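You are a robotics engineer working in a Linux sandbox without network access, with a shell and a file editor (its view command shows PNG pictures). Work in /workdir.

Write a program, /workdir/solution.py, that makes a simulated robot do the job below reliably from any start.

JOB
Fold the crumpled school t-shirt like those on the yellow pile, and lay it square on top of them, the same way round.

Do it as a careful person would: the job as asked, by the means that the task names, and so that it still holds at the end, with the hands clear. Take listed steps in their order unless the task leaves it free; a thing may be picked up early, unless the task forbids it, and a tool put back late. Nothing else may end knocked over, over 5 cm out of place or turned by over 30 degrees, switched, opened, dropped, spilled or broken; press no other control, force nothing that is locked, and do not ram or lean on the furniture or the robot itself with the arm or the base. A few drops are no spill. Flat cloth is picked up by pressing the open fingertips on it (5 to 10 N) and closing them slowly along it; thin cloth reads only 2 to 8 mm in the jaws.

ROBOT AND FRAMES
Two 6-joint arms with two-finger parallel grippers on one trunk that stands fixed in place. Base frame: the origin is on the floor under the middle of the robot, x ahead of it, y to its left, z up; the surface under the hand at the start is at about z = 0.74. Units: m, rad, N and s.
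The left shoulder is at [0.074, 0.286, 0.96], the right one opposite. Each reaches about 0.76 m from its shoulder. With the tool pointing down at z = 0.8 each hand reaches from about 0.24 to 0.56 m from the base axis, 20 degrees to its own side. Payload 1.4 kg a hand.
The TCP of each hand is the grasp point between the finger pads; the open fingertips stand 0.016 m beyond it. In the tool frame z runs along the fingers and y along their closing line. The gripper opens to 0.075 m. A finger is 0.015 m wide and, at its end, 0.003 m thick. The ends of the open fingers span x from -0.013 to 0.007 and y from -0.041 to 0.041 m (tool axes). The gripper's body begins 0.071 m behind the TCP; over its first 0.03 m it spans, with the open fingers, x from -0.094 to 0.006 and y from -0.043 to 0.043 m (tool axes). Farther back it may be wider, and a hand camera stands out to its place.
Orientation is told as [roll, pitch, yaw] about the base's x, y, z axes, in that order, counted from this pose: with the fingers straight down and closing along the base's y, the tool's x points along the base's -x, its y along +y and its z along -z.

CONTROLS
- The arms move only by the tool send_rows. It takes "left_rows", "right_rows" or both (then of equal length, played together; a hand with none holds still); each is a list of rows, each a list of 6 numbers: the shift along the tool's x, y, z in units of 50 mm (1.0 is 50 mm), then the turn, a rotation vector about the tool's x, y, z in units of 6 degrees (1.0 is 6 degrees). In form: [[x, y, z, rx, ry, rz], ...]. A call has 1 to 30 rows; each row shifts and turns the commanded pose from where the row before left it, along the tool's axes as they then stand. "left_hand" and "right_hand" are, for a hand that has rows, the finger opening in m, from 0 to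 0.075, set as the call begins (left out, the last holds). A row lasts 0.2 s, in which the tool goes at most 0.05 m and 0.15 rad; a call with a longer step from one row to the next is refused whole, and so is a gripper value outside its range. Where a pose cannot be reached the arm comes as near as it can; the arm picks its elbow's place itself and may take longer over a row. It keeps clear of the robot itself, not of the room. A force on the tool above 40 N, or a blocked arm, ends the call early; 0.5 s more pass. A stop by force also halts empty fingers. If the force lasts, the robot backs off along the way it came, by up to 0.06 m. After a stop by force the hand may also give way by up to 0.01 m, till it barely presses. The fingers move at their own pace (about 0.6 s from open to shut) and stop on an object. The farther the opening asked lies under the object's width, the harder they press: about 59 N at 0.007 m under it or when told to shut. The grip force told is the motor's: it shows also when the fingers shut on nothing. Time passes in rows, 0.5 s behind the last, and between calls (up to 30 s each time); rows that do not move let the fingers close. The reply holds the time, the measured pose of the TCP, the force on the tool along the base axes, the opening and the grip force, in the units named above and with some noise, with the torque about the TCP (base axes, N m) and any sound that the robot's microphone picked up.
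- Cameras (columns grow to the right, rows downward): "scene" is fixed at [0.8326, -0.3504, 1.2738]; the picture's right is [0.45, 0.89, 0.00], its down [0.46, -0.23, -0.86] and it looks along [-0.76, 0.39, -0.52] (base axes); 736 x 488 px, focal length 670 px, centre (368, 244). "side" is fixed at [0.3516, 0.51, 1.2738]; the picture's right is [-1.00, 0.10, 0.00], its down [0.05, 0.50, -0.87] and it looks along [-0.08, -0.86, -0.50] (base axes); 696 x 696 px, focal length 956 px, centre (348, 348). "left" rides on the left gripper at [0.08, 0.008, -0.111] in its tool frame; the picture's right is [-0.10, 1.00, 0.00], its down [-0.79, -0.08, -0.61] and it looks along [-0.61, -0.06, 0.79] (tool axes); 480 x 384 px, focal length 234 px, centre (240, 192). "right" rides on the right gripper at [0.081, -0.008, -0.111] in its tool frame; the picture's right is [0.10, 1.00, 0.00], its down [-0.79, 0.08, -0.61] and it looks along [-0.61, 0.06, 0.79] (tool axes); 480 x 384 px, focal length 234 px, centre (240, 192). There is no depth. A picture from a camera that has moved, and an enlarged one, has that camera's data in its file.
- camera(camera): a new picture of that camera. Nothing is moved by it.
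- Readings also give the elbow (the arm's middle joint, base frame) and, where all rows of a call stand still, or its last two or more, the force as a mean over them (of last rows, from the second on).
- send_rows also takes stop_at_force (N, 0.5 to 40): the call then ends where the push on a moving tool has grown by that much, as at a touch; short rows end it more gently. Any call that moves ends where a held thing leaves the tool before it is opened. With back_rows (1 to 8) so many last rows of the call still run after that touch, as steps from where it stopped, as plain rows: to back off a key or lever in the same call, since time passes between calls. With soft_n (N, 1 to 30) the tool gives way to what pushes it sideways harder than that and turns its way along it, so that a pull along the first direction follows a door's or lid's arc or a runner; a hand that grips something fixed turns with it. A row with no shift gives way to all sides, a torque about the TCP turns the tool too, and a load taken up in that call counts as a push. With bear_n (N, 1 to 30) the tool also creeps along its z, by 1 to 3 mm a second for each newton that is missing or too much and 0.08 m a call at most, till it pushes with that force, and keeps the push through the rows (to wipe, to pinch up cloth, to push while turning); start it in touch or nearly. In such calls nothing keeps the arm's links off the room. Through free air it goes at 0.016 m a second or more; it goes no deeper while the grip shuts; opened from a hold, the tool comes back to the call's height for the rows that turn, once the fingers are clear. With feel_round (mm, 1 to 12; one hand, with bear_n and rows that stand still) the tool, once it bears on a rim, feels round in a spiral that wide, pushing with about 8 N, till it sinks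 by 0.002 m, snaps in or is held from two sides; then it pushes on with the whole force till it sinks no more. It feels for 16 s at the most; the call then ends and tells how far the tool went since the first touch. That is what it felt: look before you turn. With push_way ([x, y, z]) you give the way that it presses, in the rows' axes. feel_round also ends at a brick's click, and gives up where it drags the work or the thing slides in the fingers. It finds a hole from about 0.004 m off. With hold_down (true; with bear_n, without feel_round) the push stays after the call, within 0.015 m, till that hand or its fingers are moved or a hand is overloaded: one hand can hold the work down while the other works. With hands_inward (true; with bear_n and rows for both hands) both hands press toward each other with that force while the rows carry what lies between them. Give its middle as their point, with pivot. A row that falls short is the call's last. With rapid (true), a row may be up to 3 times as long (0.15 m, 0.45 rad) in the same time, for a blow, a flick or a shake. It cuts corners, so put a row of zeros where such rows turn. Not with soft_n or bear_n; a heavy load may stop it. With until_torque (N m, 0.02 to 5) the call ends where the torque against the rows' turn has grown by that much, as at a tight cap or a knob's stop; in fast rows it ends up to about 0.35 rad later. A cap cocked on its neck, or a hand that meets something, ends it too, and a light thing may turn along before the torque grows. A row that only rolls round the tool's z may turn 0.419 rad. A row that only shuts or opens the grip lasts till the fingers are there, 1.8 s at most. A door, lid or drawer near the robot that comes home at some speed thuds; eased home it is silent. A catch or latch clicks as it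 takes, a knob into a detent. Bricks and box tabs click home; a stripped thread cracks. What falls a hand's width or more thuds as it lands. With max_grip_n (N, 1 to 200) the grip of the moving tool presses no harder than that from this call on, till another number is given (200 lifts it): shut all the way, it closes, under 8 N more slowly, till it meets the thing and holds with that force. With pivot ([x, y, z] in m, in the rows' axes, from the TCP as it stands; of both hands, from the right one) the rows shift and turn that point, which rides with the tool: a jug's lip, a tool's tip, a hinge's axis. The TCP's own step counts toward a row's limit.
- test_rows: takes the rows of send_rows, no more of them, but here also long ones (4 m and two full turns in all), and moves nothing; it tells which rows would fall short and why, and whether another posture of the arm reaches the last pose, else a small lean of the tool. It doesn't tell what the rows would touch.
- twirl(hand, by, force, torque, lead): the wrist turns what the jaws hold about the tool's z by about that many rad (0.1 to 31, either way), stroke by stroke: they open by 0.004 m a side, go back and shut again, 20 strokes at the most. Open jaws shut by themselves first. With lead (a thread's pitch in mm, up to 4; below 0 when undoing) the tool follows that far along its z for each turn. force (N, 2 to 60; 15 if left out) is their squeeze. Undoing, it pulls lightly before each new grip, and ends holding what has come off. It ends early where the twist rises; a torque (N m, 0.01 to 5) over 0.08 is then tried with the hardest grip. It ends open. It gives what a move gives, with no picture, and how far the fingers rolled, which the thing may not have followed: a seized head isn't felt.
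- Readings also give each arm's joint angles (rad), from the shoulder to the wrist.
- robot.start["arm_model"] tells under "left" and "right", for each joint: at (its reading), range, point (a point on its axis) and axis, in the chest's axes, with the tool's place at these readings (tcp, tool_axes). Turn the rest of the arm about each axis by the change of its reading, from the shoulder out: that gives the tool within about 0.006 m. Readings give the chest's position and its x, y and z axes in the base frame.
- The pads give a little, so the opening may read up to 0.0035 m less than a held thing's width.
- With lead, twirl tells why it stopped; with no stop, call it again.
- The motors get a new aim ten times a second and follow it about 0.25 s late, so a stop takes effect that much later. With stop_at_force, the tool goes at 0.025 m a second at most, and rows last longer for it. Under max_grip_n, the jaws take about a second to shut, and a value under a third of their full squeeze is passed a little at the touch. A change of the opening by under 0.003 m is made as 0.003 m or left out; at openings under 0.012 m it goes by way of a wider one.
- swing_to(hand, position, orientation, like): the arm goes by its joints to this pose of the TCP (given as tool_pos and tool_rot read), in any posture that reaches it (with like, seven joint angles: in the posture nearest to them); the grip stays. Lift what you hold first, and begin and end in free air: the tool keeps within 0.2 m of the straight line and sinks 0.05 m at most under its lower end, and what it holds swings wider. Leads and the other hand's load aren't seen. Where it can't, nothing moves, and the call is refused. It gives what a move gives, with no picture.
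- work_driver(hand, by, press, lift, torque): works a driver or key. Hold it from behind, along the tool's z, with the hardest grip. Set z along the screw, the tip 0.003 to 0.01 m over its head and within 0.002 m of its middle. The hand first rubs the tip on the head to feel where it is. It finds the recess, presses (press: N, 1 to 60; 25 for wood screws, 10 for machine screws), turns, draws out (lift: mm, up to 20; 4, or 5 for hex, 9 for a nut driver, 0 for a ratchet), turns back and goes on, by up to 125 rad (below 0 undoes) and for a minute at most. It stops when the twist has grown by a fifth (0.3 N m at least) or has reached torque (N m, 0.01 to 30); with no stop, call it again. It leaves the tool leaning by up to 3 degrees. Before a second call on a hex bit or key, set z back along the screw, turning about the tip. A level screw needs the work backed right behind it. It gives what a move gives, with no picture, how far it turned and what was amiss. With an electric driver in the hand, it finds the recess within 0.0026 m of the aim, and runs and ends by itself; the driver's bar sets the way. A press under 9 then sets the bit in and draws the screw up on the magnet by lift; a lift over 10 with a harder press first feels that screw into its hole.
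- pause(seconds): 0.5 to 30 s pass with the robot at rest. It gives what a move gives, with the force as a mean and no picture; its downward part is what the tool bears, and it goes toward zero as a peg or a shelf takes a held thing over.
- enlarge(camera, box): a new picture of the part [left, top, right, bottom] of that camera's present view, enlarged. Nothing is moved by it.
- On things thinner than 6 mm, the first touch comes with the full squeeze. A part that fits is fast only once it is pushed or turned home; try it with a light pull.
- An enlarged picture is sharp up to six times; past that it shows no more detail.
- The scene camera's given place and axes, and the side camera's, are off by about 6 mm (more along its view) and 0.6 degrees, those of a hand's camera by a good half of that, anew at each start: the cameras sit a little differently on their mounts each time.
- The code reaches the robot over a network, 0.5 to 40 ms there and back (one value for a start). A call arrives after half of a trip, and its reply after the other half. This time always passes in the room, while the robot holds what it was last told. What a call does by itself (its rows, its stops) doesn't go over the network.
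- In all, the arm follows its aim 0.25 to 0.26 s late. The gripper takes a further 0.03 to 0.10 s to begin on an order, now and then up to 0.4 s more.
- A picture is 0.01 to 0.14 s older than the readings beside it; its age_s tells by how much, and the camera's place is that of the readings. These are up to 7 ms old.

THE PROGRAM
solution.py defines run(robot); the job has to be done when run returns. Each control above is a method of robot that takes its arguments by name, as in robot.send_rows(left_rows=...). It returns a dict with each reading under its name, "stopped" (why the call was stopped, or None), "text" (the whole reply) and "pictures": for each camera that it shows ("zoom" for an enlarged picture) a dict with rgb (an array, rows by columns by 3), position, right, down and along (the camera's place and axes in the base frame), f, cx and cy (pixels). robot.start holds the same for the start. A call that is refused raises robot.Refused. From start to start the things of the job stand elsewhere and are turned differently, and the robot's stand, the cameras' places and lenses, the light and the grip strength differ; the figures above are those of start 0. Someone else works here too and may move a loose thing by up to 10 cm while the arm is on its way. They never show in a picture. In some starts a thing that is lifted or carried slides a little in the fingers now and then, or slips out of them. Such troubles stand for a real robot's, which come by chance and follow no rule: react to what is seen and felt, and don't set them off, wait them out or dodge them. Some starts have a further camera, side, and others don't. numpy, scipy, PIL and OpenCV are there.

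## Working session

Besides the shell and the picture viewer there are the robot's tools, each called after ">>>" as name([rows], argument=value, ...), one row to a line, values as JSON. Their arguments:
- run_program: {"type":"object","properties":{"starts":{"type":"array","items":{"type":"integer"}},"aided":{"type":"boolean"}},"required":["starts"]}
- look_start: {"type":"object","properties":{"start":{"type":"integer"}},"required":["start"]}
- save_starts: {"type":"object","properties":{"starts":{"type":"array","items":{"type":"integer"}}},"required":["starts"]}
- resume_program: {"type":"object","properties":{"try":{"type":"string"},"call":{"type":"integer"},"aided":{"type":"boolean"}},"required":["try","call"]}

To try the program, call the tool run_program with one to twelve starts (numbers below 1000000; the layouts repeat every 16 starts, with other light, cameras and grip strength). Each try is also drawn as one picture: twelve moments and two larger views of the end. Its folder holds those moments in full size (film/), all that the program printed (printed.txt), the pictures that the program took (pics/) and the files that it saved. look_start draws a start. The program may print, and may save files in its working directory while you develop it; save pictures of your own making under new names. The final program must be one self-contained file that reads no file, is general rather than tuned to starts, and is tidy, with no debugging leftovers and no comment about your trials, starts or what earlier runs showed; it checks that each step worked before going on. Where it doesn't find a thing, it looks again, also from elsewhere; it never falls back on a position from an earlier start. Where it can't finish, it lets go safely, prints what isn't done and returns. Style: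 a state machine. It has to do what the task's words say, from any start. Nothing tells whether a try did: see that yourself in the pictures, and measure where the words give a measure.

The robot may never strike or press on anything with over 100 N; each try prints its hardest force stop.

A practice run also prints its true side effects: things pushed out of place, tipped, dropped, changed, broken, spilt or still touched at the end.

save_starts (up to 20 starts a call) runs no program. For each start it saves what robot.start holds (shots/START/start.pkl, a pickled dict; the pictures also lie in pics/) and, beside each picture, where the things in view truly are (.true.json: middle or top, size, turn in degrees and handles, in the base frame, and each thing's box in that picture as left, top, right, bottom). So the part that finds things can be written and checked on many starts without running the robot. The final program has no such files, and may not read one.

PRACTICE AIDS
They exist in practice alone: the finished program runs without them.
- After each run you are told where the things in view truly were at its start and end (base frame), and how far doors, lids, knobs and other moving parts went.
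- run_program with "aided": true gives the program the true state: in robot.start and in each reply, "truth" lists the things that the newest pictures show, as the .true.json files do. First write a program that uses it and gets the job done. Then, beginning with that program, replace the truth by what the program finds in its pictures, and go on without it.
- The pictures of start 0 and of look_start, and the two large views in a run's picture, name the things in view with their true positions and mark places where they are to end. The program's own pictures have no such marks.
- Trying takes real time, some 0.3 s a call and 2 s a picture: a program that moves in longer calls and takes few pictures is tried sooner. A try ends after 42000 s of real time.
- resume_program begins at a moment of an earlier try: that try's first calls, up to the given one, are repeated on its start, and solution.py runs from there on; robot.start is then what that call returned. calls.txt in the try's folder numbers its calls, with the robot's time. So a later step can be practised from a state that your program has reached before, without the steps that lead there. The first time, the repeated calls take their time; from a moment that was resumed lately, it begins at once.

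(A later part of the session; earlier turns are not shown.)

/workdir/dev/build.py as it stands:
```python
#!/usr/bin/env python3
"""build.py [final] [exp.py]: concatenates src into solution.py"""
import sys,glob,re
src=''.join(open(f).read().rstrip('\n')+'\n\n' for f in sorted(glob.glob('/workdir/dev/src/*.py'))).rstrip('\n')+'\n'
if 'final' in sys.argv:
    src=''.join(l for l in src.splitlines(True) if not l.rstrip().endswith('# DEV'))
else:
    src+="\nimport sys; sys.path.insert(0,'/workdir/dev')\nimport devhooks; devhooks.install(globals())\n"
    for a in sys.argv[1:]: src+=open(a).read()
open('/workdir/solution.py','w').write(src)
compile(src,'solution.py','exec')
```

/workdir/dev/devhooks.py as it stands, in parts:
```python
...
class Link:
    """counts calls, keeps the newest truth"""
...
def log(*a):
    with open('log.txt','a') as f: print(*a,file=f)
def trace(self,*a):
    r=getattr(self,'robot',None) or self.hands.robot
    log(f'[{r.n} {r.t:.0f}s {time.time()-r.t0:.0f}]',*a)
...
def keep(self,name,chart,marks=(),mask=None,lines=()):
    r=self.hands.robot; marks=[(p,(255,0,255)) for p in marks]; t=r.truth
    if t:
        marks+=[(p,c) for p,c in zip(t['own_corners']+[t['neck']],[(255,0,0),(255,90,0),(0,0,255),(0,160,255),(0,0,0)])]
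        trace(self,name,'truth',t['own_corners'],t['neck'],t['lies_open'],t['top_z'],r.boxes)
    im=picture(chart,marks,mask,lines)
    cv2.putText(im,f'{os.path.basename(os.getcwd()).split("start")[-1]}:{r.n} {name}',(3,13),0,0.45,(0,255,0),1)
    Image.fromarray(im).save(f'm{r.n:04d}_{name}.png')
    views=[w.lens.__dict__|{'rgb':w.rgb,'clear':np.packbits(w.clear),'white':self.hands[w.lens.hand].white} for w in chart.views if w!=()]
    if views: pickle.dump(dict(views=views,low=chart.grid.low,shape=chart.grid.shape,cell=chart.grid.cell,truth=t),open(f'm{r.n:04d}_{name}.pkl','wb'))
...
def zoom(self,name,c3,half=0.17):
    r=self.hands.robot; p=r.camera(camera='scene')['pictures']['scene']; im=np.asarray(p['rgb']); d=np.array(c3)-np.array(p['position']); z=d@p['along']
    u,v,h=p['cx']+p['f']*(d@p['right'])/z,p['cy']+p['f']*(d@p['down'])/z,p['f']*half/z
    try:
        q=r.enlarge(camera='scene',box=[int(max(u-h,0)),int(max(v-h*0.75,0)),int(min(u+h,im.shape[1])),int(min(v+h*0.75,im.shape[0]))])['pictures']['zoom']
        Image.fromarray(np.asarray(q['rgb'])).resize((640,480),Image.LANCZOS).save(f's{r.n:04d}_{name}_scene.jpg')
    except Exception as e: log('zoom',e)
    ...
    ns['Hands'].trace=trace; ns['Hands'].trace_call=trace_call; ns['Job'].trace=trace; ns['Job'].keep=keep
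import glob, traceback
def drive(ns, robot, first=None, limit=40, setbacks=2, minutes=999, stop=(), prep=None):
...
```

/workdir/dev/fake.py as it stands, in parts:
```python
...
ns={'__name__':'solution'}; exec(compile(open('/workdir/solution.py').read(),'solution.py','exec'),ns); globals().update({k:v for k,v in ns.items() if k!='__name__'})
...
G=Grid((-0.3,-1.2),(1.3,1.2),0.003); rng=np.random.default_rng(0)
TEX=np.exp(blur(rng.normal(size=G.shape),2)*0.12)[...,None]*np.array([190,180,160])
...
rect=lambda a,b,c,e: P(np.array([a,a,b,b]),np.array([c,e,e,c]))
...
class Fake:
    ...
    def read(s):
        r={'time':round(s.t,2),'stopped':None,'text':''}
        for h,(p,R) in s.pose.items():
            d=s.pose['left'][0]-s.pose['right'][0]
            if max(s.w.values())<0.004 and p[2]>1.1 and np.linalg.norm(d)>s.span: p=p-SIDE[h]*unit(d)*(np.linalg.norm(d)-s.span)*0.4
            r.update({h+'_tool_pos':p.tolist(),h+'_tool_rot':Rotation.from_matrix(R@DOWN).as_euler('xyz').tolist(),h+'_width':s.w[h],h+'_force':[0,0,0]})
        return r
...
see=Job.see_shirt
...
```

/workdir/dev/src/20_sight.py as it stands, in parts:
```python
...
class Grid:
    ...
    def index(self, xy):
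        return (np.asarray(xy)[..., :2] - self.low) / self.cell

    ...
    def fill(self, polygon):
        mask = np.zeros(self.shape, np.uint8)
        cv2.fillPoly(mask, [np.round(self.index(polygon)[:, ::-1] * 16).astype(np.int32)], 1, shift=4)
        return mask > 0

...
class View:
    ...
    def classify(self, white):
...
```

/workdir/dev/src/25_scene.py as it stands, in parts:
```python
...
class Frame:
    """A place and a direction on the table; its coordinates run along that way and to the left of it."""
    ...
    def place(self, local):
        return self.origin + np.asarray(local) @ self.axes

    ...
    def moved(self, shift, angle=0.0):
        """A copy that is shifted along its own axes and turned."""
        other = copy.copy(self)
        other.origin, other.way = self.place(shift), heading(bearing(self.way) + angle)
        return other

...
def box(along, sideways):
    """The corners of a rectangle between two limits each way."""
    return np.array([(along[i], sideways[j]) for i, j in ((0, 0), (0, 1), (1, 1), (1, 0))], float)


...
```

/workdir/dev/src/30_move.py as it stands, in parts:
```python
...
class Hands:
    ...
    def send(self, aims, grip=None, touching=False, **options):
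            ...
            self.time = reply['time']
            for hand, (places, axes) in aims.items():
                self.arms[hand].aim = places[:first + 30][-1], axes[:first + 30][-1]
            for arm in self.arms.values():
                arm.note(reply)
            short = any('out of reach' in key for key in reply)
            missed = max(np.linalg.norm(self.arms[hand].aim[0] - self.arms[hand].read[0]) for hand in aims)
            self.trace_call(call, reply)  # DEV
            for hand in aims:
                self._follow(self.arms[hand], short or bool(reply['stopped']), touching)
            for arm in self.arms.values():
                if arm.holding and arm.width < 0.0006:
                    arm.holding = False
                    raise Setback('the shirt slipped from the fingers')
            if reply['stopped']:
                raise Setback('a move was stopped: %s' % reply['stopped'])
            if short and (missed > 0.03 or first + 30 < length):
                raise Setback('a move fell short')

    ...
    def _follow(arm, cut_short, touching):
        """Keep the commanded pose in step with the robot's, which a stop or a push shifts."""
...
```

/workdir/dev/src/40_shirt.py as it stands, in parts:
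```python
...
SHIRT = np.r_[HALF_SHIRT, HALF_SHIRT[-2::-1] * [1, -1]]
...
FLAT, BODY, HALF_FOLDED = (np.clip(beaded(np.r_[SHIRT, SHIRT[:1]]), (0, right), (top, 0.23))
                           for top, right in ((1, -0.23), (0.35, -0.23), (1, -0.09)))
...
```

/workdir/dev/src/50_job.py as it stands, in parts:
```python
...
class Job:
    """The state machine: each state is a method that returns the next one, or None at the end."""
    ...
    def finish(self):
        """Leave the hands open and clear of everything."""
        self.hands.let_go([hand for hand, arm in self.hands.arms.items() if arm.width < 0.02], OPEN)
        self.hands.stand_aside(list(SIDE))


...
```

```bash
cd /workdir; tail -c +29001 dev/src/50_job.py; cat dev/fake.py
```

```text
"""kinematic stand-in: python dev/fake.py START  (runs solution.py on a flat picture of the table)"""
import sys,os,pickle,shutil; sys.path.insert(0,'/workdir/dev')
import numpy as np, cv2
S=int(sys.argv[1]); d=f'/tmp/fake_start{S}'; shutil.rmtree(d,ignore_errors=True); os.makedirs(d); os.chdir(d)
ns={'__name__':'solution'}; exec(compile(open('/workdir/solution.py').read(),'solution.py','exec'),ns); globals().update({k:v for k,v in ns.items() if k!='__name__'})
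PILE={0:(.355,-.465,0),3:(.305,-.715,0),9:(.305,-.115,0),4:(.715,.305,90),13:(.815,.305,90),12:(.686,-.254,45),5:(.405,-.665,0)}[S]
G=Grid((-0.3,-1.2),(1.3,1.2),0.003); rng=np.random.default_rng(0)
TEX=np.exp(blur(rng.normal(size=G.shape),2)*0.12)[...,None]*np.array([190,180,160])
w=heading(np.radians(PILE[2])); P=lambda a,b: np.array(PILE[:2])+np.multiply.outer(a,w)+np.multiply.outer(b,across(w))
rect=lambda a,b,c,e: P(np.array([a,a,b,b]),np.array([c,e,e,c]))
TEX[~G.fill(rect(-.18,.52,-.27,1.13))]*=0.45; TEX[G.fill(rect(.225,.485,.795,1.055))]=(50,110,110)
class Fake:
    class Refused(Exception): pass
    def __init__(s):
        s.pose={'left':(np.array([.27,.05,.98]),DOWN),'right':(np.array([.33,-.22,.98]),DOWN)}; s.w={h:.075 for h in SIDE}; s.t=0
        c=P(0.05,0.42); s.cloth=c+heading(np.linspace(0,6.2,9))*np.array([.1,.13,.08,.09,.1,.08,.1,.09,.1])[:,None]; s.corners=s.cloth[:4]; s.badge=None; s.span=0.47; s.start=s.read()
    def read(s):
        r={'time':round(s.t,2),'stopped':None,'text':''}
        for h,(p,R) in s.pose.items():
            d=s.pose['left'][0]-s.pose['right'][0]
            if max(s.w.values())<0.004 and p[2]>1.1 and np.linalg.norm(d)>s.span: p=p-SIDE[h]*unit(d)*(np.linalg.norm(d)-s.span)*0.4
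            r.update({h+'_tool_pos':p.tolist(),h+'_tool_rot':Rotation.from_matrix(R@DOWN).as_euler('xyz').tolist(),h+'_width':s.w[h],h+'_force':[0,0,0]})
        return r
    def send_rows(s,**k):
        n=0; lim=3 if k.get('rapid') else 1; track={}
        for h in SIDE:
            if h+'_rows' not in k: continue
            rows=np.array(k[h+'_rows']); n=len(rows); assert n<=30; track[h]=[]
            if h+'_hand' in k:
                if k[h+'_hand']>0 and s.w[h]<0.004: s.drop(h)
                s.w[h]=max(k[h+'_hand'],0.003)
            for row in rows:
                assert np.linalg.norm(row[:3])<=lim+1e-6 and np.linalg.norm(row[3:])*np.radians(6)<=0.15*lim+1e-6,row
                p,R=s.pose[h]; s.pose[h]=p+R@row[:3]*.05,R@turn(row[3:]*np.radians(6)); q,ins=inverse(h,*s.pose[h]); track[h].append(q)
                if ins<0 or own_gap(h,q)<-0.003: print('BAD',round(s.t,1),h,s.pose[h][0].round(3),q.round(2),round(ins,3),round(own_gap(h,q),3))
        b=[balls(h,np.array(track.get(h,[inverse(h,*s.pose[h])[0]]))) for h in SIDE]
        if gap_between(*b).min()<0: print('ARMS',round(s.t,1),gap_between(*b).min().round(3))
        s.t+=0.2*n+0.5
        return s.read()
    def drop(s,h): pass
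    def camera(s,camera):
        p,R=s.pose[camera]; sd=SIDE[camera]; ax=np.array([[-0.1*sd,.995,0],[-.785,-.079*sd,-.615],[-.612,-.061*sd,.789]])@R.T; c=p+R@(HAND_CAMERA+[0,.008*sd,0])
        uv=np.moveaxis(np.indices((384,480))[::-1],0,-1); rays=at((uv-[239.5,191.5])/233.6,1.0)@ax
        hit=lambda z: G.index(c+rays*((z-c[2])/np.minimum(rays[...,2:],-1e-3)))[...,::-1].astype('f4')
        T=TEX.copy(); T[G.fill(s.cloth)]=(170,140,50)
        if s.badge is not None: T[np.linalg.norm(G.xy-s.badge,axis=-1)<0.022]=(70,95,55)
        im=cv2.remap(T.astype('f4'),hit(TABLE),None,1)
        box=G.fill(rect(-.105,.105,-.087,.087)).astype('f4')
        for z in(.745,.76,.78): im[cv2.remap(box,hit(z),None,1)>.5]=(170,140,50)
        im[cv2.remap((np.linalg.norm(G.xy-P(-.035,0.),axis=-1)<.025).astype('f4'),hit(.78),None,1)>.5]=(70,95,55)
        r=s.read(); r['pictures']={camera:dict(rgb=im.astype('u1'),position=c,right=ax[0],down=ax[1],along=ax[2],f=233.6,cx=240,cy=192)}
        r['truth']=[dict(own_corners=at(s.corners,.74).tolist(),neck=at(s.corners[2:].mean(0),.74).tolist(),lies_open=0,top_z=0)]
        return r
f=Fake(); Job.snap=lambda *a:None
pass
def lay_side(j): f.span=0.33; return ls(j)
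Job.lay_side=lay_side
see=Job.see_shirt
def see_shirt(j,*a,**k):
    fr=sys._getframe(1); name=fr.f_code.co_name; L=fr.f_locals; f.badge=None
    if name=='trail': f.cloth=L['site'].place([(0.28,0),(0,0.07),(-0.17,0),(0,-0.07)])
    if name=='spread':
        if j.spreads==1: f.cloth=j.site.place([(0.22,0.26),(-0.1,0.1),(0.22,-0.26)])
        else: F=Frame(j.site.place((-0.15,0)),j.site.way); f.cloth=F.place(SHIRT); f.badge=F.place((0.28,0)) if S%2 else None
    if name=='lay_side':
        near=SIDE[j.sleeve_hand]; P=SHIRT*[1,near]; P[:,1]=np.maximum(P[:,1],-0.094 if j.folding else -0.18); f.cloth=j.frame.place(P*[1,near]); f.badge=None if j.folding else j.frame.place((0.28,0))
    if name=='fold_side': f.cloth=j.frame.place(box((0,0.405),(-0.092,0.092)))
    if name=='fold_hem': f.cloth=j.frame.place(box((0.19,0.405),(-0.092,0.092)))
    return see(j,*a,**k)
Job.see_shirt=see_shirt
ns['run'](f); print('robot time',f.t)
```

```bash
cd /workdir; python - <<'EOF'
s=open('dev/devhooks.py').read()
i=s.index('import glob, traceback')
s=s[:i]+'''import glob, traceback, zlib, io
LATE=('take_stock','second_side','roll','stage','stack','square_up')
def load(ns,f):
    class U(pickle.Unpickler):
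        def find_class(s,m,n): return ns[n] if n in ns and m not in('numpy','builtins','collections') and isinstance(ns[n],type) else super().find_class(m,n)
    job,name,n,truth=U(io.BytesIO(zlib.decompress(open(f,'rb').read()))).load()
    if job.cloth:
        for v in job.cloth.chart.views: v.classify(job.hands[v.lens.hand].white)
    return job,name,n,truth
def drive(ns, robot, first=None, limit=90, setbacks=3, minutes=999, stop=(), prep=None, late=25):
    """runs the state machine, pickling the job before each state; picks a pickle up again when resumed"""
    link=Link(robot); job=None
    if robot.start.get('time',0)>0.01:
        for f in sorted(glob.glob('/workdir/runs/*/state_*.key'),reverse=True):
            k=pickle.load(open(f,'rb'))
            if abs(k['time']-robot.start['time'])<0.6 and all(np.allclose(k[h],robot.start.get(h+'_tool_pos',k[h]),atol=0.002) for h in('left','right')):
                job,name,link.n,link.truth=load(ns,f[:-4]+'.z'); job.hands.robot=link; log('resumed',f,robot.start['time']); break
        if job is None: print('no state'); return
    else: job=ns['Job'](link); name='survey'
    if prep: first=prep(job) or first
    state=getattr(job,first or name); n=0; seen=[]
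    while state and n<limit and not (n and state.__name__ in stop):
        used=(time.time()-link.t0)/60
        if used>minutes+(late if state.__name__ in LATE else 0): break
        n+=1; trace(job,'STATE',state.__name__); seen.append(state.__name__)
        try: dump(ns,job,state.__name__,link)
        except Exception: log(traceback.format_exc())
        try: state=state()
        except (ns['Setback'],ValueError,IndexError,TypeError) as e:
            if not isinstance(e,ns['Setback']): log(traceback.format_exc())
            setbacks-=1; trace(job,'SETBACK',state.__name__,e); seen.append('!'); state=job.recover
            if setbacks<0: break
        except Exception:
            log(traceback.format_exc()); print(traceback.format_exc()[-300:]); break
    dump(ns,job,state.__name__ if state else 'end',link)
    if state is None:
        try: job.finish(); zoom(job,'end',np.r_[job.pile.origin,job.pile.top])
        except Exception: log(traceback.format_exc())
    trace(job,'END',state and state.__name__,job.undone); log('PATH',' '.join(x for x in seen if x!='take_stock')); print(state and state.__name__,job.undone); return job
def dump(ns,job,name,link):
    if not link.last: return
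    import sys,types,copy,copyreg
    mod=ns['__name__']; old=sys.modules.get(mod); fake=types.ModuleType(mod); fake.__dict__.update(ns); sys.modules[mod]=fake
    r=job.hands.robot; job.hands.robot=None; lo=job.hands.lookouts; job.hands.lookouts={}
    class P(pickle.Pickler):
        def reducer_override(s,o):
            if type(o).__name__=='View': return (copyreg.__newobj__,(type(o),),{k:o.__dict__[k] for k in('lens','rgb','clear')})
            if type(o).__name__=='Grid': return (ns['Grid'],(o.low,o.low+(np.array(o.shape)-0.5)*o.cell,o.cell))
            return NotImplemented
    try:
        b=io.BytesIO(); P(b).dump((job,name,link.n,link.truth)); open(f'state_{link.n:04d}_{name}.z','wb').write(zlib.compress(b.getvalue(),1))
        pickle.dump({'time':link.last['time'],**{h:link.last[h+'_tool_pos'] for h in('left','right')}},open(f'state_{link.n:04d}_{name}.key','wb'))
    finally:
        job.hands.robot=r; job.hands.lookouts=lo
        if old is None: del sys.modules[mod]
        else: sys.modules[mod]=old
'''
s=s.replace("for w in chart.views if w!=()]","for w in chart.views]")
open('dev/devhooks.py','w').write(s)

s=open('dev/fake.py').read()
i=s.index('f=Fake();')
s=s[:i]+'''f=Fake(); see=Job.see_shirt; state=dict(spreads=0,up=S%2==1)
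def see_shirt(j,*a,**k):
    fr=sys._getframe(1); name=fr.f_code.co_name; L=fr.f_locals
    if name=='see_packet':
        F=L['frame'].moved((0.004,0.003),0.02); f.cloth=F.place(box((-.11,.11),(-.091,.091))); f.badge=F.place((-0.035,0)); f.F=F
    if name=='trail': f.cloth=L['site'].place([(0.28,0),(0,0.07),(-0.17,0),(0,-0.07)]); f.badge=None
    if name=='spread':
        state['spreads']+=1
        if state['spreads']==1: f.cloth=j.site.place([(0.22,0.26),(-0.1,0.1),(0.22,-0.26)])
        else: F=Frame(j.site.place((-0.15,0)),j.site.way); f.cloth=F.place(BODY); f.badge=None
        if state['spreads']==3: state['up']=True
    if name=='lay_flat': f.cloth=j.frame.place(SHIRT); f.badge=j.frame.place((0.28,0)) if state['up'] else None
    if name=='first_side': F=L['site']; f.cloth=F.place(HALF_FOLDED*(1,-L['side'])); f.badge=F.place((0.28,0))
    if name=='second_side': F=L['frame']; f.cloth=F.place(box((0,0.425),(-0.091,0.091))); f.badge=F.place((0.28,0))
    return see(j,*a,**k)
Job.see_shirt=see_shirt
sq=Job.square_up
def square_up(j):
    f.cloth=f.badge=None; f.top=getattr(f,'top',0.03)*0.5
    return sq(j)
Job.square_up=square_up
import time; t0=time.process_time()
ns['run'](f); print('robot time',round(f.t),'cpu',round(time.process_time()-t0))
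'''
s=s.replace("PILE={0:(.355,-.465,0),3:(.305,-.715,0),9:(.305,-.115,0),4:(.715,.305,90),13:(.815,.305,90),12:(.686,-.254,45),5:(.405,-.665,0)}[S]",
"PILE={0:(.355,-.465,0),1:(.355,-.715,0),2:(.305,-.415,0),3:(.305,-.715,0),9:(.305,-.115,0),4:(.715,.305,90),13:(.815,.305,90),12:(.686,-.254,45),5:(.405,-.665,0),6:(.405,-.515,0),7:(.405,-.415,0),8:(.405,-.315,0),10:(.405,-.715,0)}[S%16]")
s=s.replace("T=TEX.copy(); T[G.fill(s.cloth)]=(170,140,50)","T=TEX.copy()\n        if s.cloth is not None: T[G.fill(s.cloth)]=(170,140,50)")
s=s.replace("        r=s.read(); r['pictures']","""        if hasattr(s,'top'):
            im[cv2.remap(G.fill(rect(-.11+s.top,.11+s.top,-.091,.091)).astype('f4'),hit(.795),None,1)>.5]=(170,140,50)
            im[cv2.remap((np.linalg.norm(G.xy-P(-.035+s.top,0.),axis=-1)<.025).astype('f4'),hit(.795),None,1)>.5]=(70,95,55)
        r=s.read(); r['pictures']""")
open('dev/fake.py','w').write(s)
EOF
cat > dev/exp2.py <<'EOF'
def run(robot): devhooks.drive(globals(),robot,setbacks=3,minutes=135)
EOF
python dev/build.py dev/exp2.py && time python dev/fake.py 0; grep -v '^   [0-9]' /tmp/fake_start0/log.txt | cut -c1-230 | grep -v truth
```

```text
None None
robot time 253 cpu 44
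[0 0s 0] STATE survey
[27 18s 8] pile [ 0.353 -0.464] [1. 0.] 0.7798549945540258 0.21250000000000002 0.17708333333333343 [-0.034 -0.001] 1.0085514186851203
[30 21s 10] STATE take_stock
[30 21s 10] stock 0.187 0.218 [ 0.169 -0.215] [0.643 0.766] False
[30 21s 10] STATE take_tip
[34 25s 11] STATE start_afresh
[34 25s 11] STATE trail
[35 32s 12] travel plan 2 1.9
[37 35s 12] trail right [ 0.42 -0.04] [ 0.5   -0.866] tip [-0.149  0.001]
[42 41s 12] STATE trail
[43 48s 13] travel plan 2 1.9
[45 51s 13] trail right [ 0.42 -0.04] [ 0.5   -0.866] tip [-0.149  0.001]
[49 56s 13] STATE spread
[52 60s 15] spread 0.447 [ 0.45 -0.13] [0.985 0.174]
[55 67s 15] travel plan 3 1.5
[61 72s 16] STATE take_stock
[61 72s 17] stock 0.572 0.658 [0.719 0.105] [-0.643 -0.766] False
[61 72s 17] STATE take_corners
[61 72s 17] travel plan 6 3.1
[65 79s 17] STATE spread
[68 84s 18] spread 0.453 [ 0.45 -0.13] [0.985 0.174]
[74 93s 19] STATE take_stock
[74 93s 19] stock 0.847 0.971 [ 0.295 -0.153] [0.985 0.174] False
[74 93s 19] STATE take_hem
[74 93s 19] pair -2.87 1 span 0.2771153683296819
[78 98s 19] STATE lay_flat
[78 98s 20] lay site [ 0.255 -0.055] [0.985 0.174] 0.11
[85 113s 21] STATE take_stock
[85 113s 21] stock 0.973 0.859 [ 0.256 -0.056] [0.985 0.174] False
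[85 113s 21] lay [ 0.254 -0.055] [0.985 0.175] [0.002 0.002] [ 2. -3. -1.  2. -2. -0.  2.  2.  1. -0. -2. -1.  1. -3.  3. -0.  2. -1. -3.  2.  3. -2.  1.  2. -0.  4. -2.  1.  3.  2. -2.  1.  1. -0. -2.  2.]
[85 113s 21] STATE turn_over
[85 113s 21] pair -2.03 1 span 0.45228702302832824
[89 119s 22] STATE spread
[92 124s 22] spread 0.454 [ 0.45 -0.07] [-1.  0.]
[98 133s 23] STATE take_stock
[98 133s 24] stock 0.84 0.945 [ 0.605 -0.073] [-1.  0.] False
[98 133s 24] STATE take_hem
[98 133s 24] pair -1.96 -1 span 0.27858005786097834
[98 133s 24] travel plan 6 3.1
[102 140s 24] STATE lay_flat
[102 140s 24] lay site [ 0.645 -0.025] [-0.94   0.342] 0.04
[109 153s 26] STATE take_stock
[109 153s 26] stock 0.973 0.858 [ 0.642 -0.024] [-0.94   0.342] [0.277 0.001]
[109 153s 26] lay [ 0.644 -0.024] [-0.941  0.339] [0.003 0.002] [ 4.  0.  3. -1.  2.  0.  3.  3. -2.  2.  2.  1.  3.  3.  4.  3.  3.  2.  1.  1.  0.  0.  2.  2.  0.  3. -1. -1.  1.  0. -1.  2. -1.  2.  3.  2.]
[109 153s 26] STATE first_side
[109 153s 27] first [(np.float64(6.4), 1, array([ 0.42 , -0.145]), 100), (np.float64(9.9), 1, array([ 0.36 , -0.115]), 80)]
[109 153s 27]   grasps [('right', array([ 0.591, -0.096]), array([-0.346,  0.41 , -0.148])), ('left', array([0.262, 0.023]), array([-0.346, -0.164,  0.059]))]
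[120 171s 28] STATE take_stock
[120 171s 29] half 0.967 -1 [ 0.423 -0.145] [-0.174  0.985] [0.281 0.003]
[120 171s 29] STATE second_side
[120 171s 29] second [ 0.422 -0.144] [-0.187  0.982] [0.091 0.086] [-0.083 -0.088] 0.005
[120 171s 29] tuck 0.29 [('right', array([ 0.499, -0.104]), array([1.759, 0.   , 0.   ])), ('left', array([0.438, 0.241]), array([-1.383,  0.   ,  0.   ]))]
[128 182s 30] travel plan 3 1.3
[131 185s 31] STATE take_stock
[131 185s 31] packet [0.382 0.065] [-0.191  0.982] [0.422 0.183 1.001 0.005] [0.067 0.   ] 0.7519999999999994
[131 185s 31] STATE roll
[131 185s 31] roll 2.24 [('left', array([0.306, 0.04 ]), array([-2.95 ,  0.343,  0.067])), ('right', array([0.462, 0.071]), array([0.454, 0.314, 0.153]))]
[131 185s 31] travel plan 3 2.1
[145 203s 33] pile [ 0.353 -0.464] [1. 0.] 0.7799337078897793 0.21250000000000002 0.17708333333333343 [-0.034 -0.001] 1.008338823529411
[145 203s 33] travel plan 4 1.7
[148 207s 34] STATE take_stock
[148 207s 34] packet [ 0.395 -0.02 ] [-0.25   0.968] [0.22  0.183 1.003 0.005] [-0.034  0.001] 0.7429115421299626
[148 207s 34] STATE stage
[148 207s 34] shove right 0.1 [1.309 0.    0.   ] [-0.515  0.456 -0.258] [ 0.395 -0.02   0.74 ] [ 0.605 -0.472  0.74 ] [ 0.605 -0.472]
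[153 218s 34] travel plan 1 1.7
[157 222s 35] STATE take_stock
[157 222s 35] packet [ 0.608 -0.468] [1. 0.] [0.217 0.181 1.014 0.004] [-0.035 -0.002] 0.7470055273636289
[157 222s 35] STATE stage
[157 222s 35] STATE stack
[157 222s 36] stack right 0.1 [-1.571  0.     0.   ] [ 0.503 -0.468] [ 0.257 -0.464]
[157 222s 36] travel plan 6 3.0
[165 234s 36] STATE square_up
[171 239s 37] on pile [ 0.335 -0.465  0.795] pile [ 0.353 -0.464] 0.0 shift [-0.02   0.002] 0.0 0.02
[171 239s 37] shove right 0.0 [-0.524  0.     0.   ] [-0.524  0.     0.   ] [ 0.373 -0.466  0.78 ] [ 0.35  -0.464  0.78 ] [ 0.35  -0.464]
[176 245s 37] STATE square_up
[176 245s 37] travel plan 1 1.6
[182 251s 38] on pile [ 0.327 -0.465  0.795] pile [ 0.353 -0.464] 0.0 shift [-0.011  0.001] 0.0 0.012
Traceback (most recent call last):
  File "/workdir/dev/devhooks.py", line 105, in drive
    try: job.finish(); zoom(job,'end',np.r_[job.pile.origin,job.pile.top])
                       ~~~~^^^^^^^^^^^^^^^^^^^^^^^^^^^^^^^^^^^^^^^^^^^^^^^
  File "/workdir/dev/devhooks.py", line 59, in zoom
    r=self.hands.robot; p=r.camera(camera='scene')['pictures']['scene']; im=np.asarray(p['rgb']); d=np.array(c3)-np.array(p['position']); z=d@p['along']
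                          ~~~~~~~~^^^^^^^^^^^^^^^^
  File "/workdir/dev/devhooks.py", line 12, in g
    t=time.time(); r=f(**k); s.n+=1; s.last=r if 'left_tool_pos' in r else s.last; s.real=time.time()-t
                     ~^^^^^
  File "/workdir/dev/fake.py", line 42, in camera
    p,R=s.pose[camera]; sd=SIDE[camera]; ax=np.array([[-0.1*sd,.995,0],[-.785,-.079*sd,-.615],[-.612,-.061*sd,.789]])@R.T; c=p+R@(HAND_CAMERA+[0,.008*sd,0])
        ~~~~~~^^^^^^^^
KeyError: 'scene'

[183 253s 39] END None None
PATH survey take_tip start_afresh trail trail spread take_corners spread take_hem lay_flat turn_over spread take_hem lay_flat first_side second_side roll stage stage stack square_up square_up
real	0m39.576s
user	0m42.534s
sys	0m2.052s
```

```bash
cd /workdir; export OMP_NUM_THREADS=1 OPENBLAS_NUM_THREADS=1; (for s in 1 2 3 5 6 7 8 9 10 12 4 13 17 18 19 21 22 24 26 25; do echo $s; done) | xargs -P2 -I{} sh -c 'python dev/fake.py {} > /tmp/fake_{}.out 2>&1'; for s in 1 17 2 18 3 19 5 21 6 22 7 8 24 9 25 10 26 12 4 13; do echo "== $s: $(grep -c BAD /tmp/fake_$s.out) bad, $(grep -c ARMS /tmp/fake_$s.out) arms; $(tail -2 /tmp/fake_$s.out | tr '\n' ' ')"; grep -E 'SETBACK|PATH|Error' /tmp/fake_start$s/log.txt | grep -v "'scene'" | sed 's/survey take_tip start_afresh trail trail spread take_corners spread//' | cut -c1-250; done
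```

```text
== 1: 0 bad, 0 arms; trail the shirt is not folded robot time 40 cpu 16 
AssertionError: [ 0.699 -0.082  0.754 -0.295  0.073  0.767]
PATH survey take_tip start_afresh trail
== 17: 0 bad, 0 arms; trail the shirt is not folded robot time 40 cpu 16 
AssertionError: [ 0.699 -0.082  0.754 -0.295  0.073  0.767]
PATH survey take_tip start_afresh trail
== 2: 0 bad, 0 arms; None None robot time 253 cpu 40 
PATH  take_hem lay_flat turn_over spread take_hem lay_flat first_side second_side roll stage stage stack square_up square_up
== 18: 0 bad, 0 arms; None None robot time 253 cpu 42 
PATH  take_hem lay_flat turn_over spread take_hem lay_flat first_side second_side roll stage stage stack square_up square_up
== 3: 0 bad, 0 arms; trail the shirt is not folded robot time 33 cpu 11 
AssertionError: [ 0.739 -0.157  0.703 -0.498 -0.153  0.776]
PATH survey take_tip start_afresh trail
== 19: 0 bad, 0 arms; trail the shirt is not folded robot time 33 cpu 12 
AssertionError: [ 0.739 -0.157  0.703 -0.498 -0.153  0.776]
PATH survey take_tip start_afresh trail
== 5: 0 bad, 0 arms; trail the shirt is not folded robot time 43 cpu 18 
AssertionError: [ 0.699  0.127  0.729 -0.296  0.017  0.757]
PATH survey take_tip start_afresh trail
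== 21: 0 bad, 0 arms; trail the shirt is not folded robot time 43 cpu 18 
AssertionError: [ 0.699  0.127  0.729 -0.296  0.017  0.757]
PATH survey take_tip start_afresh trail
== 6: 0 bad, 0 arms; None None robot time 257 cpu 42 
PATH  take_hem lay_flat turn_over spread take_hem lay_flat first_side second_side roll stage stage stack square_up square_up
== 22: 0 bad, 0 arms; None None robot time 257 cpu 45 
PATH  take_hem lay_flat turn_over spread take_hem lay_flat first_side second_side roll stage stage stack square_up square_up
== 7: 0 bad, 0 arms; None None robot time 213 cpu 37 
PATH  take_hem lay_flat first_side second_side roll stage stage stack square_up square_up
== 8: 0 bad, 0 arms; trail the shirt is not folded robot time 34 cpu 11 
AssertionError: [-0.661 -0.27   0.718 -0.22  -0.197 -0.751]
PATH survey take_tip start_afresh trail
== 24: 0 bad, 0 arms; trail the shirt is not folded robot time 34 cpu 12 
AssertionError: [-0.661 -0.27   0.718 -0.22  -0.197 -0.751]
PATH survey take_tip start_afresh trail
== 9: 0 bad, 0 arms; trail the shirt is not folded robot time 40 cpu 12 
AssertionError: [-0.454 -0.531  0.732 -0.46  -0.213 -0.756]
PATH survey take_tip start_afresh trail
== 25: 0 bad, 0 arms; trail the shirt is not folded robot time 40 cpu 14 
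AssertionError: [-0.454 -0.531  0.732 -0.46  -0.213 -0.756]
PATH survey take_tip start_afresh trail
== 10: 0 bad, 0 arms; trail the shirt is not folded robot time 40 cpu 15 
AssertionError: [ 0.708 -0.028  0.728 -0.285  0.081  0.755]
PATH survey take_tip start_afresh trail
== 26: 0 bad, 0 arms; trail the shirt is not folded robot time 40 cpu 16 
AssertionError: [ 0.708 -0.028  0.728 -0.285  0.081  0.755]
PATH survey take_tip start_afresh trail
== 12: 0 bad, 0 arms; recover the folded shirt is not on the pile robot time 261 cpu 52 
[156 216s 35] SETBACK stack the shirt is out of reach
[175 231s 41] SETBACK stack the shirt is out of reach
[194 246s 47] SETBACK stack the shirt is out of reach
[213 261s 52] SETBACK stack the shirt is out of reach
PATH  take_hem lay_flat turn_over spread take_hem lay_flat first_side second_side roll stage stage stack ! recover stage stack ! recover stage stack ! recover stage stack !
== 4: 0 bad, 0 arms; trail the shirt is not folded robot time 34 cpu 11 
AssertionError: [-0.64   0.097  0.786 -0.259  0.113 -0.759]
PATH survey take_tip start_afresh trail
== 13: 0 bad, 0 arms; trail the shirt is not folded robot time 33 cpu 11 
AssertionError: [-0.624 -0.179  0.773 -0.278  0.026 -0.75 ]
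PATH survey take_tip start_afresh trail
```

```bash
cd /workdir; python - <<'EOF'
s=open('dev/src/30_move.py').read()
s=s.replace("""            for hand in aims:
                self._follow(self.arms[hand], short or bool(reply['stopped']), touching)
""","""            if short or reply['stopped'] or first + 30 >= length:
                for hand in aims:
                    self._follow(self.arms[hand], short or bool(reply['stopped']), touching)
""")
open('dev/src/30_move.py','w').write(s)
EOF
cat > dev/dryall.sh <<'EOF'
#!/bin/bash
export OMP_NUM_THREADS=1 OPENBLAS_NUM_THREADS=1
echo $@ | tr ' ' '\n' | xargs -P2 -I{} sh -c 'python /workdir/dev/fake.py {} > /tmp/fake_{}.out 2>&1'
for s in $@; do echo "== $s: $(grep -c BAD /tmp/fake_$s.out) bad, $(grep -c ARMS /tmp/fake_$s.out) arms; $(tail -2 /tmp/fake_$s.out | tr '\n' ' ')"; grep -E 'SETBACK|PATH|Error' /tmp/fake_start$s/log.txt | grep -v "'scene'" | sed 's/survey take_tip start_afresh trail trail spread take_corners spread//' | cut -c1-250; done
EOF
chmod +x dev/dryall.sh; sed -i 's/up=S%2==1/up=S<16/' dev/fake.py; python dev/build.py dev/exp2.py; dev/dryall.sh 1 17 3 19 5 21 8 24 9 25 10 26 4 13
```

```text
== 1: 0 bad, 0 arms; None None robot time 233 cpu 44 
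PATH  take_hem lay_flat first_side second_side roll stage stage stack square_up square_up square_up
== 17: 0 bad, 0 arms; None None robot time 280 cpu 52 
PATH  take_hem lay_flat turn_over spread take_hem lay_flat first_side second_side roll stage stage stack square_up square_up square_up
== 3: 8 bad, 0 arms; None None robot time 246 cpu 43 
PATH  take_hem lay_flat first_side second_side roll stage stage stack square_up square_up square_up square_up
== 19: 1 bad, 0 arms; None None robot time 260 cpu 46 
PATH  take_hem lay_flat turn_over spread take_hem lay_flat first_side second_side roll stage stage stack square_up square_up
== 5: 0 bad, 1 arms; None None robot time 225 cpu 46 
PATH  take_hem lay_flat first_side second_side roll stage stage stack square_up square_up
== 21: 0 bad, 0 arms; None None robot time 263 cpu 51 
PATH  take_hem lay_flat turn_over spread take_hem lay_flat first_side second_side roll stage stage stack square_up square_up
== 8: 0 bad, 0 arms; None None robot time 219 cpu 37 
PATH  take_hem lay_flat first_side second_side roll stage stage stack square_up square_up
== 24: 0 bad, 0 arms; None None robot time 245 cpu 42 
PATH  take_hem lay_flat turn_over spread take_hem lay_flat first_side second_side roll stage stage stack square_up square_up
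== 9: 0 bad, 0 arms; recover the folded shirt is not on the pile robot time 266 cpu 58 
[181 234s 48] SETBACK square_up the badge does not show on the pile
[194 245s 52] SETBACK recover the shirt is not where it was
[207 256s 56] SETBACK recover the shirt is not where it was
[220 266s 59] SETBACK recover the shirt is not where it was
PATH  take_hem lay_flat first_side second_side roll stage stage stack square_up square_up ! recover ! recover ! recover !
== 25: 0 bad, 0 arms; recover the folded shirt is not on the pile robot time 306 cpu 64 
[205 275s 52] SETBACK square_up the badge does not show on the pile
[218 286s 56] SETBACK recover the shirt is not where it was
[231 296s 60] SETBACK recover the shirt is not where it was
[244 306s 64] SETBACK recover the shirt is not where it was
PATH  take_hem lay_flat turn_over spread take_hem lay_flat first_side second_side roll stage stage stack square_up square_up ! recover ! recover ! recover !
== 10: 0 bad, 0 arms; None None robot time 221 cpu 45 
PATH  take_hem lay_flat first_side second_side roll stage stage stack square_up square_up
== 26: 0 bad, 0 arms; None None robot time 265 cpu 52 
PATH  take_hem lay_flat turn_over spread take_hem lay_flat first_side second_side roll stage stage stack square_up square_up
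== 4: 3 bad, 0 arms; recover the shirt is not folded robot time 219 cpu 51 
[62 73s 18] SETBACK take_corners the shirt is out of reach
[153 193s 40] SETBACK roll the shirt is out of reach
[172 206s 46] SETBACK roll the shirt is out of reach
[191 219s 52] SETBACK roll the shirt is out of reach
PATH survey take_tip start_afresh trail trail spread take_corners ! recover take_tip start_afresh trail trail spread take_hem lay_flat first_side second_side roll ! recover roll ! recover roll !
== 13: 4 bad, 3 arms; recover the folded shirt is not on the pile robot time 251 cpu 48 
[59 71s 17] SETBACK take_corners the shirt is out of reach
[165 222s 38] SETBACK stack the shirt is out of reach
[184 237s 42] SETBACK stack the shirt is out of reach
[203 251s 48] SETBACK stack the shirt is out of reach
PATH survey take_tip start_afresh trail trail spread take_corners ! recover take_tip start_afresh trail trail spread take_hem lay_flat first_side second_side roll stage stage stack ! recover stage stack ! recover stage stack !
```

```bash
cd /workdir; cat /tmp/fake_3.out /tmp/fake_19.out /tmp/fake_5.out; grep -v '^   [0-9]' /tmp/fake_start3/log.txt | grep -v truth | cut -c1-230 | sed -n '20,75p'; echo; grep -v '^   [0-9]' /tmp/fake_start9/log.txt | grep -v truth | cut -c1-230 | grep -A25 'STATE roll'; grep -v '^   [0-9]' /tmp/fake_start5/log.txt | grep -v truth | cut -c1-200 | grep -E 'STATE|plan' | tr '\n' ' '
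```

```text
BAD 206.3 right [ 0.326 -0.696  0.895] [-0.99  1.14  0.4   1.54 -0.06  0.34] -0.003 0.035
BAD 206.3 right [ 0.323 -0.702  0.88 ] [-1.03  1.21  0.32  1.58 -0.03  0.55] -0.044 0.045
BAD 206.3 right [ 0.318 -0.71   0.866] [-1.07  1.28  0.24  1.62  0.    0.76] -0.082 0.059
BAD 219.3 right [ 0.316 -0.701  0.881] [-1.02  1.21  0.32  1.58 -0.04  0.3 ] -0.04 0.027
BAD 219.3 right [ 0.311 -0.707  0.865] [-1.06  1.29  0.24  1.62 -0.    0.51] -0.08 0.036
BAD 221.8 right [ 0.313 -0.711  0.844] [-1.06  1.3   0.3   1.54 -0.    0.51] -0.007 0.045
BAD 231.9 right [ 0.314 -0.703  0.882] [-1.02  1.21  0.32  1.58 -0.04  0.3 ] -0.041 0.027
BAD 231.9 right [ 0.308 -0.708  0.865] [-1.07  1.28  0.24  1.62 -0.    0.5 ] -0.081 0.035
None None
robot time 246 cpu 43
BAD 247.2 right [ 0.314 -0.71   0.865] [-0.96  1.29  0.24  1.62  0.   -0.7 ] -0.08 0.053
None None
robot time 260 cpu 46
ARMS 165.6 -0.002
None None
robot time 225 cpu 46
[79 97s 23] STATE take_stock
[79 97s 24] stock 0.846 0.953 [ 0.262 -0.23 ] [1. 0.] False
[79 97s 24] STATE take_hem
[79 97s 24] pair -2.92 1 span 0.27429042953072874
[83 103s 24] STATE lay_flat
[83 103s 25] lay site [ 0.225 -0.22 ] [1. 0.] 0.37
[90 116s 27] STATE take_stock
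[90 116s 27] stock 0.966 0.872 [ 0.226 -0.223] [1. 0.] [0.278 0.003]
[90 116s 27] lay [ 0.224 -0.22 ] [1.    0.002] [0.004 0.003] [ 4.  2.  3.  3.  2. -1.  1. -2.  2. -0. -1.  2.  1.  1. -1.  3.  4.  4. -3. -3. -3.  2.  2.  4.  4.  5. -0. -0. -0.  0.  0.  2.  2.  2.  2.  2.]
[90 116s 27] STATE first_side
[90 116s 29] first [(np.float64(7.6), 1, array([0.27 , 0.035]), -20), (np.float64(8.5), 1, array([0.54, 0.02]), -130)]
[90 116s 29]   grasps [('left', array([ 0.248, -0.134]), array([ 0.264, -0.253, -0.068])), ('right', array([ 0.598, -0.134]), array([0.264, 0.421, 0.114]))]
[90 116s 29] travel plan 3 2.5
[101 135s 30] STATE take_stock
[101 135s 31] half 0.976 -1 [0.27  0.036] [ 0.94  -0.342] [ 0.28  -0.001]
[101 135s 31] STATE second_side
[101 135s 31] second [0.27  0.036] [ 0.941 -0.337] [0.088 0.086] [-0.087 -0.088] 0.004
[101 135s 31] tuck 0.3 [('left', array([ 0.264, -0.054]), array([-0.344, -0.164,  0.059])), ('right', array([ 0.593, -0.174]), array([-0.344,  0.329, -0.118]))]
[112 150s 32] STATE take_stock
[112 150s 32] packet [ 0.47  -0.035] [ 0.937 -0.35 ] [0.424 0.182 1.001 0.004] [ 0.067 -0.   ] 0.7425707677350628
[112 150s 32] STATE roll
[112 150s 32] roll 0.58 [('left', array([0.49 , 0.042]), array([ 1.213, -0.122, -0.327])), ('right', array([ 0.435, -0.106]), array([1.213, 0.092, 0.245]))]
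[126 170s 34] pile [ 0.306 -0.715] [0.999 0.052] 0.7809809661349694 0.21335214326780758 0.17790740323352489 [-0.036  0.002] 1.0025047923391033
[129 173s 35] STATE take_stock
[129 173s 35] packet [ 0.391 -0.002] [ 0.937 -0.35 ] [0.22  0.182 1.002 0.003] [-0.034 -0.   ] 0.7467475002195654
[129 173s 35] STATE stage
[129 173s 36] shove right 0.1 [-0.262 -0.253  0.068] [0.148 0.518 0.077] [0.36  0.053 0.74 ] [ 0.506 -0.672  0.74 ] [ 0.557 -0.709]
[138 189s 36] STATE take_stock
[138 189s 37] packet [ 0.559 -0.705] [0.995 0.105] [0.219 0.182 1.002 0.003] [-0.035  0.001] 0.7450485577500549
[138 189s 37] STATE stage
[138 189s 37] STATE stack
[138 189s 37] stack right 0.31 [-1.466  0.046 -0.434] [ 0.454 -0.716] [ 0.209 -0.72 ]
[146 200s 37] STATE square_up
[148 203s 37] travel plan 1 0.4
[152 206s 38] on pile [ 0.284 -0.715  0.795] pile [ 0.306 -0.715] 0.0 shift [-0.013  0.002] 0.07 0.021
[152 206s 39] shove right 0.03 [-1.833  0.     0.   ] [-1.749  0.     0.   ] [ 0.319 -0.716  0.781] [ 0.303 -0.714  0.781] [ 0.303 -0.714]
[157 213s 39] STATE square_up
[163 219s 40] on pile [ 0.277 -0.715  0.796] pile [ 0.306 -0.715] 0.0 shift [-0.008  0.001] 0.07 0.016
[163 219s 41] shove right 0.01 [-1.571  0.     0.   ] [-1.487  0.     0.   ] [ 0.314 -0.716  0.781] [ 0.304 -0.714  0.781] [ 0.304 -0.714]
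[168 226s 41] STATE square_up
[174 232s 42] on pile [ 0.273 -0.715  0.795] pile [ 0.301 -0.715] 0.0 shift [-0.01   0.001] 0.07 0.018
[174 232s 42] shove right 0.01 [-1.571  0.     0.   ] [-1.487  0.     0.   ] [ 0.311 -0.716  0.781] [ 0.299 -0.715  0.781] [ 0.299 -0.715]
[179 238s 42] STATE square_up
[185 244s 44] on pile [ 0.272 -0.714  0.796] pile [ 0.306 -0.715] 0.0 shift [-0.     0.001] 0.07 0.009
Traceback (most recent call last):
  File "/workdir/dev/devhooks.py", line 105, in drive
    try: job.finish(); zoom(job,'end',np.r_[job.pile.origin,job.pile.top])
                       ~~~~^^^^^^^^^^^^^^^^^^^^^^^^^^^^^^^^^^^^^^^^^^^^^^^
  File "/workdir/dev/devhooks.py", line 59, in zoom
    r=self.hands.robot; p=r.camera(camera='scene')['pictures']['scene']; im=np.asarray(p['rgb']); d=np.array(c3)-np.array(p['position']); z=d@p['along']
                          ~~~~~~~~^^^^^^^^^^^^^^^^
  File "/workdir/dev/devhooks.py", line 12, in g
    t=time.time(); r=f(**k); s.n+=1; s.last=r if 'left_tool_pos' in r else s.last; s.real=time.time()-t
                     ~^^^^^
  File "/workdir/dev/fake.py", line 42, in camera
    p,R=s.pose[camera]; sd=SIDE[camera]; ax=np.array([[-0.1*sd,.995,0],[-.785,-.079*sd,-.615],[-.612,-.061*sd,.789]])@R.T; c=p+R@(HAND_CAMERA+[0,.008*sd,0])

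[125 160s 36] STATE roll
[125 160s 36] roll 0.46 [('left', array([0.484, 0.202]), array([ 0.742, -0.193, -0.177])), ('right', array([0.369, 0.097]), array([0.742, 0.322, 0.295]))]
[133 173s 37] travel plan 3 1.2
[139 181s 38] pile
[145 186s 40] pile [ 0.306 -0.114] [1. 0.] 0.7805902449252106 0.21250000000000002 0.17708333333333337 [-0.036 -0.001] 1.0096143944636675
[145 186s 40] travel plan 4 1.5
[148 189s 41] STATE take_stock
[148 189s 41] packet [0.475 0.091] [-0.701  0.713] [0.22  0.182 1.003 0.002] [-0.034  0.001] 0.7484949288510977
[148 189s 41] STATE stage
[148 189s 42] shove left 0.19 [0.785 0.185 0.185] [-1.562  0.005 -0.524] [0.489 0.02  0.74 ] [ 0.497 -0.082  0.74 ] [ 0.558 -0.122]
[156 203s 43] STATE take_stock
[156 203s 43] packet [ 0.56  -0.119] [1.    0.009] [0.219 0.18  1.002 0.003] [-0.034 -0.001] 0.7425275957140607
[156 203s 43] STATE stage
[156 203s 43] STATE stack
[156 203s 43] stack right 0.08 [1.58 0.   0.  ] [ 0.454 -0.12 ] [ 0.209 -0.114]
[164 213s 43] STATE square_up
[170 220s 45] on pile [ 0.285 -0.116  0.796] pile [ 0.306 -0.114] 0.0 shift [-0.015  0.003] 0.0 0.015
[170 220s 46] shove right 0.0 [0.524 0.    0.   ] [0.524 0.    0.   ] [ 0.321 -0.118  0.781] [ 0.303 -0.114  0.781] [ 0.303 -0.114]
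[175 226s 46] STATE square_up
[181 234s 48] SETBACK square_up the badge does not show on the pile
[181 234s 48] STATE recover
[188 240s 49] pile [ 0.315 -0.119] [1.    0.009] 0.7805902449252122 0.2297687981870921 0.18631477828225163 [-0.038  0.004] 1.000903478662165
[194 245s 52] SETBACK recover the shirt is not where it was
[194 245s 52] STATE recover
[201 251s 53] pile [ 0.312 -0.116] [ 0.999 -0.044] 0.7892289736667946 0.22251782423449057 0.1885970664376268 [-0.036 -0.001] 1.0019489756514368
[207 256s 56] SETBACK recover the shirt is not where it was
[0 0s 0] STATE survey [39 31s 14] STATE take_stock [39 31s 14] STATE take_tip [43 36s 15] STATE start_afresh [43 36s 15] STATE trail [52 54s 16] STATE trail [53 60s 17] travel plan 1 1.9 [59 68s 18] STATE spread [65 79s 20] travel plan 3 1.5 [68 83s 21] STATE take_stock [68 83s 21] STATE take_corners [68 83s 21] travel plan 3 2.9 [72 89s 21] STATE spread [81 103s 24] STATE take_stock [81 103s 24] STATE take_hem [85 108s 24] STATE lay_flat [89 118s 26] travel plan 3 1.9 [92 121s 27] STATE take_stock [92 121s 27] STATE first_side [92 121s 32] travel plan 6 3.0 [103 140s 34] STATE take_stock [103 140s 34] STATE second_side [114 155s 36] STATE take_stock [114 155s 36] STATE roll [131 177s 40] STATE take_stock [131 177s 40] STATE stage [140 194s 42] STATE take_stock [140 194s 42] STATE stage [140 194s 43] STATE stack [148 205s 43] STATE square_up [159 217s 45] STATE square_up 
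```

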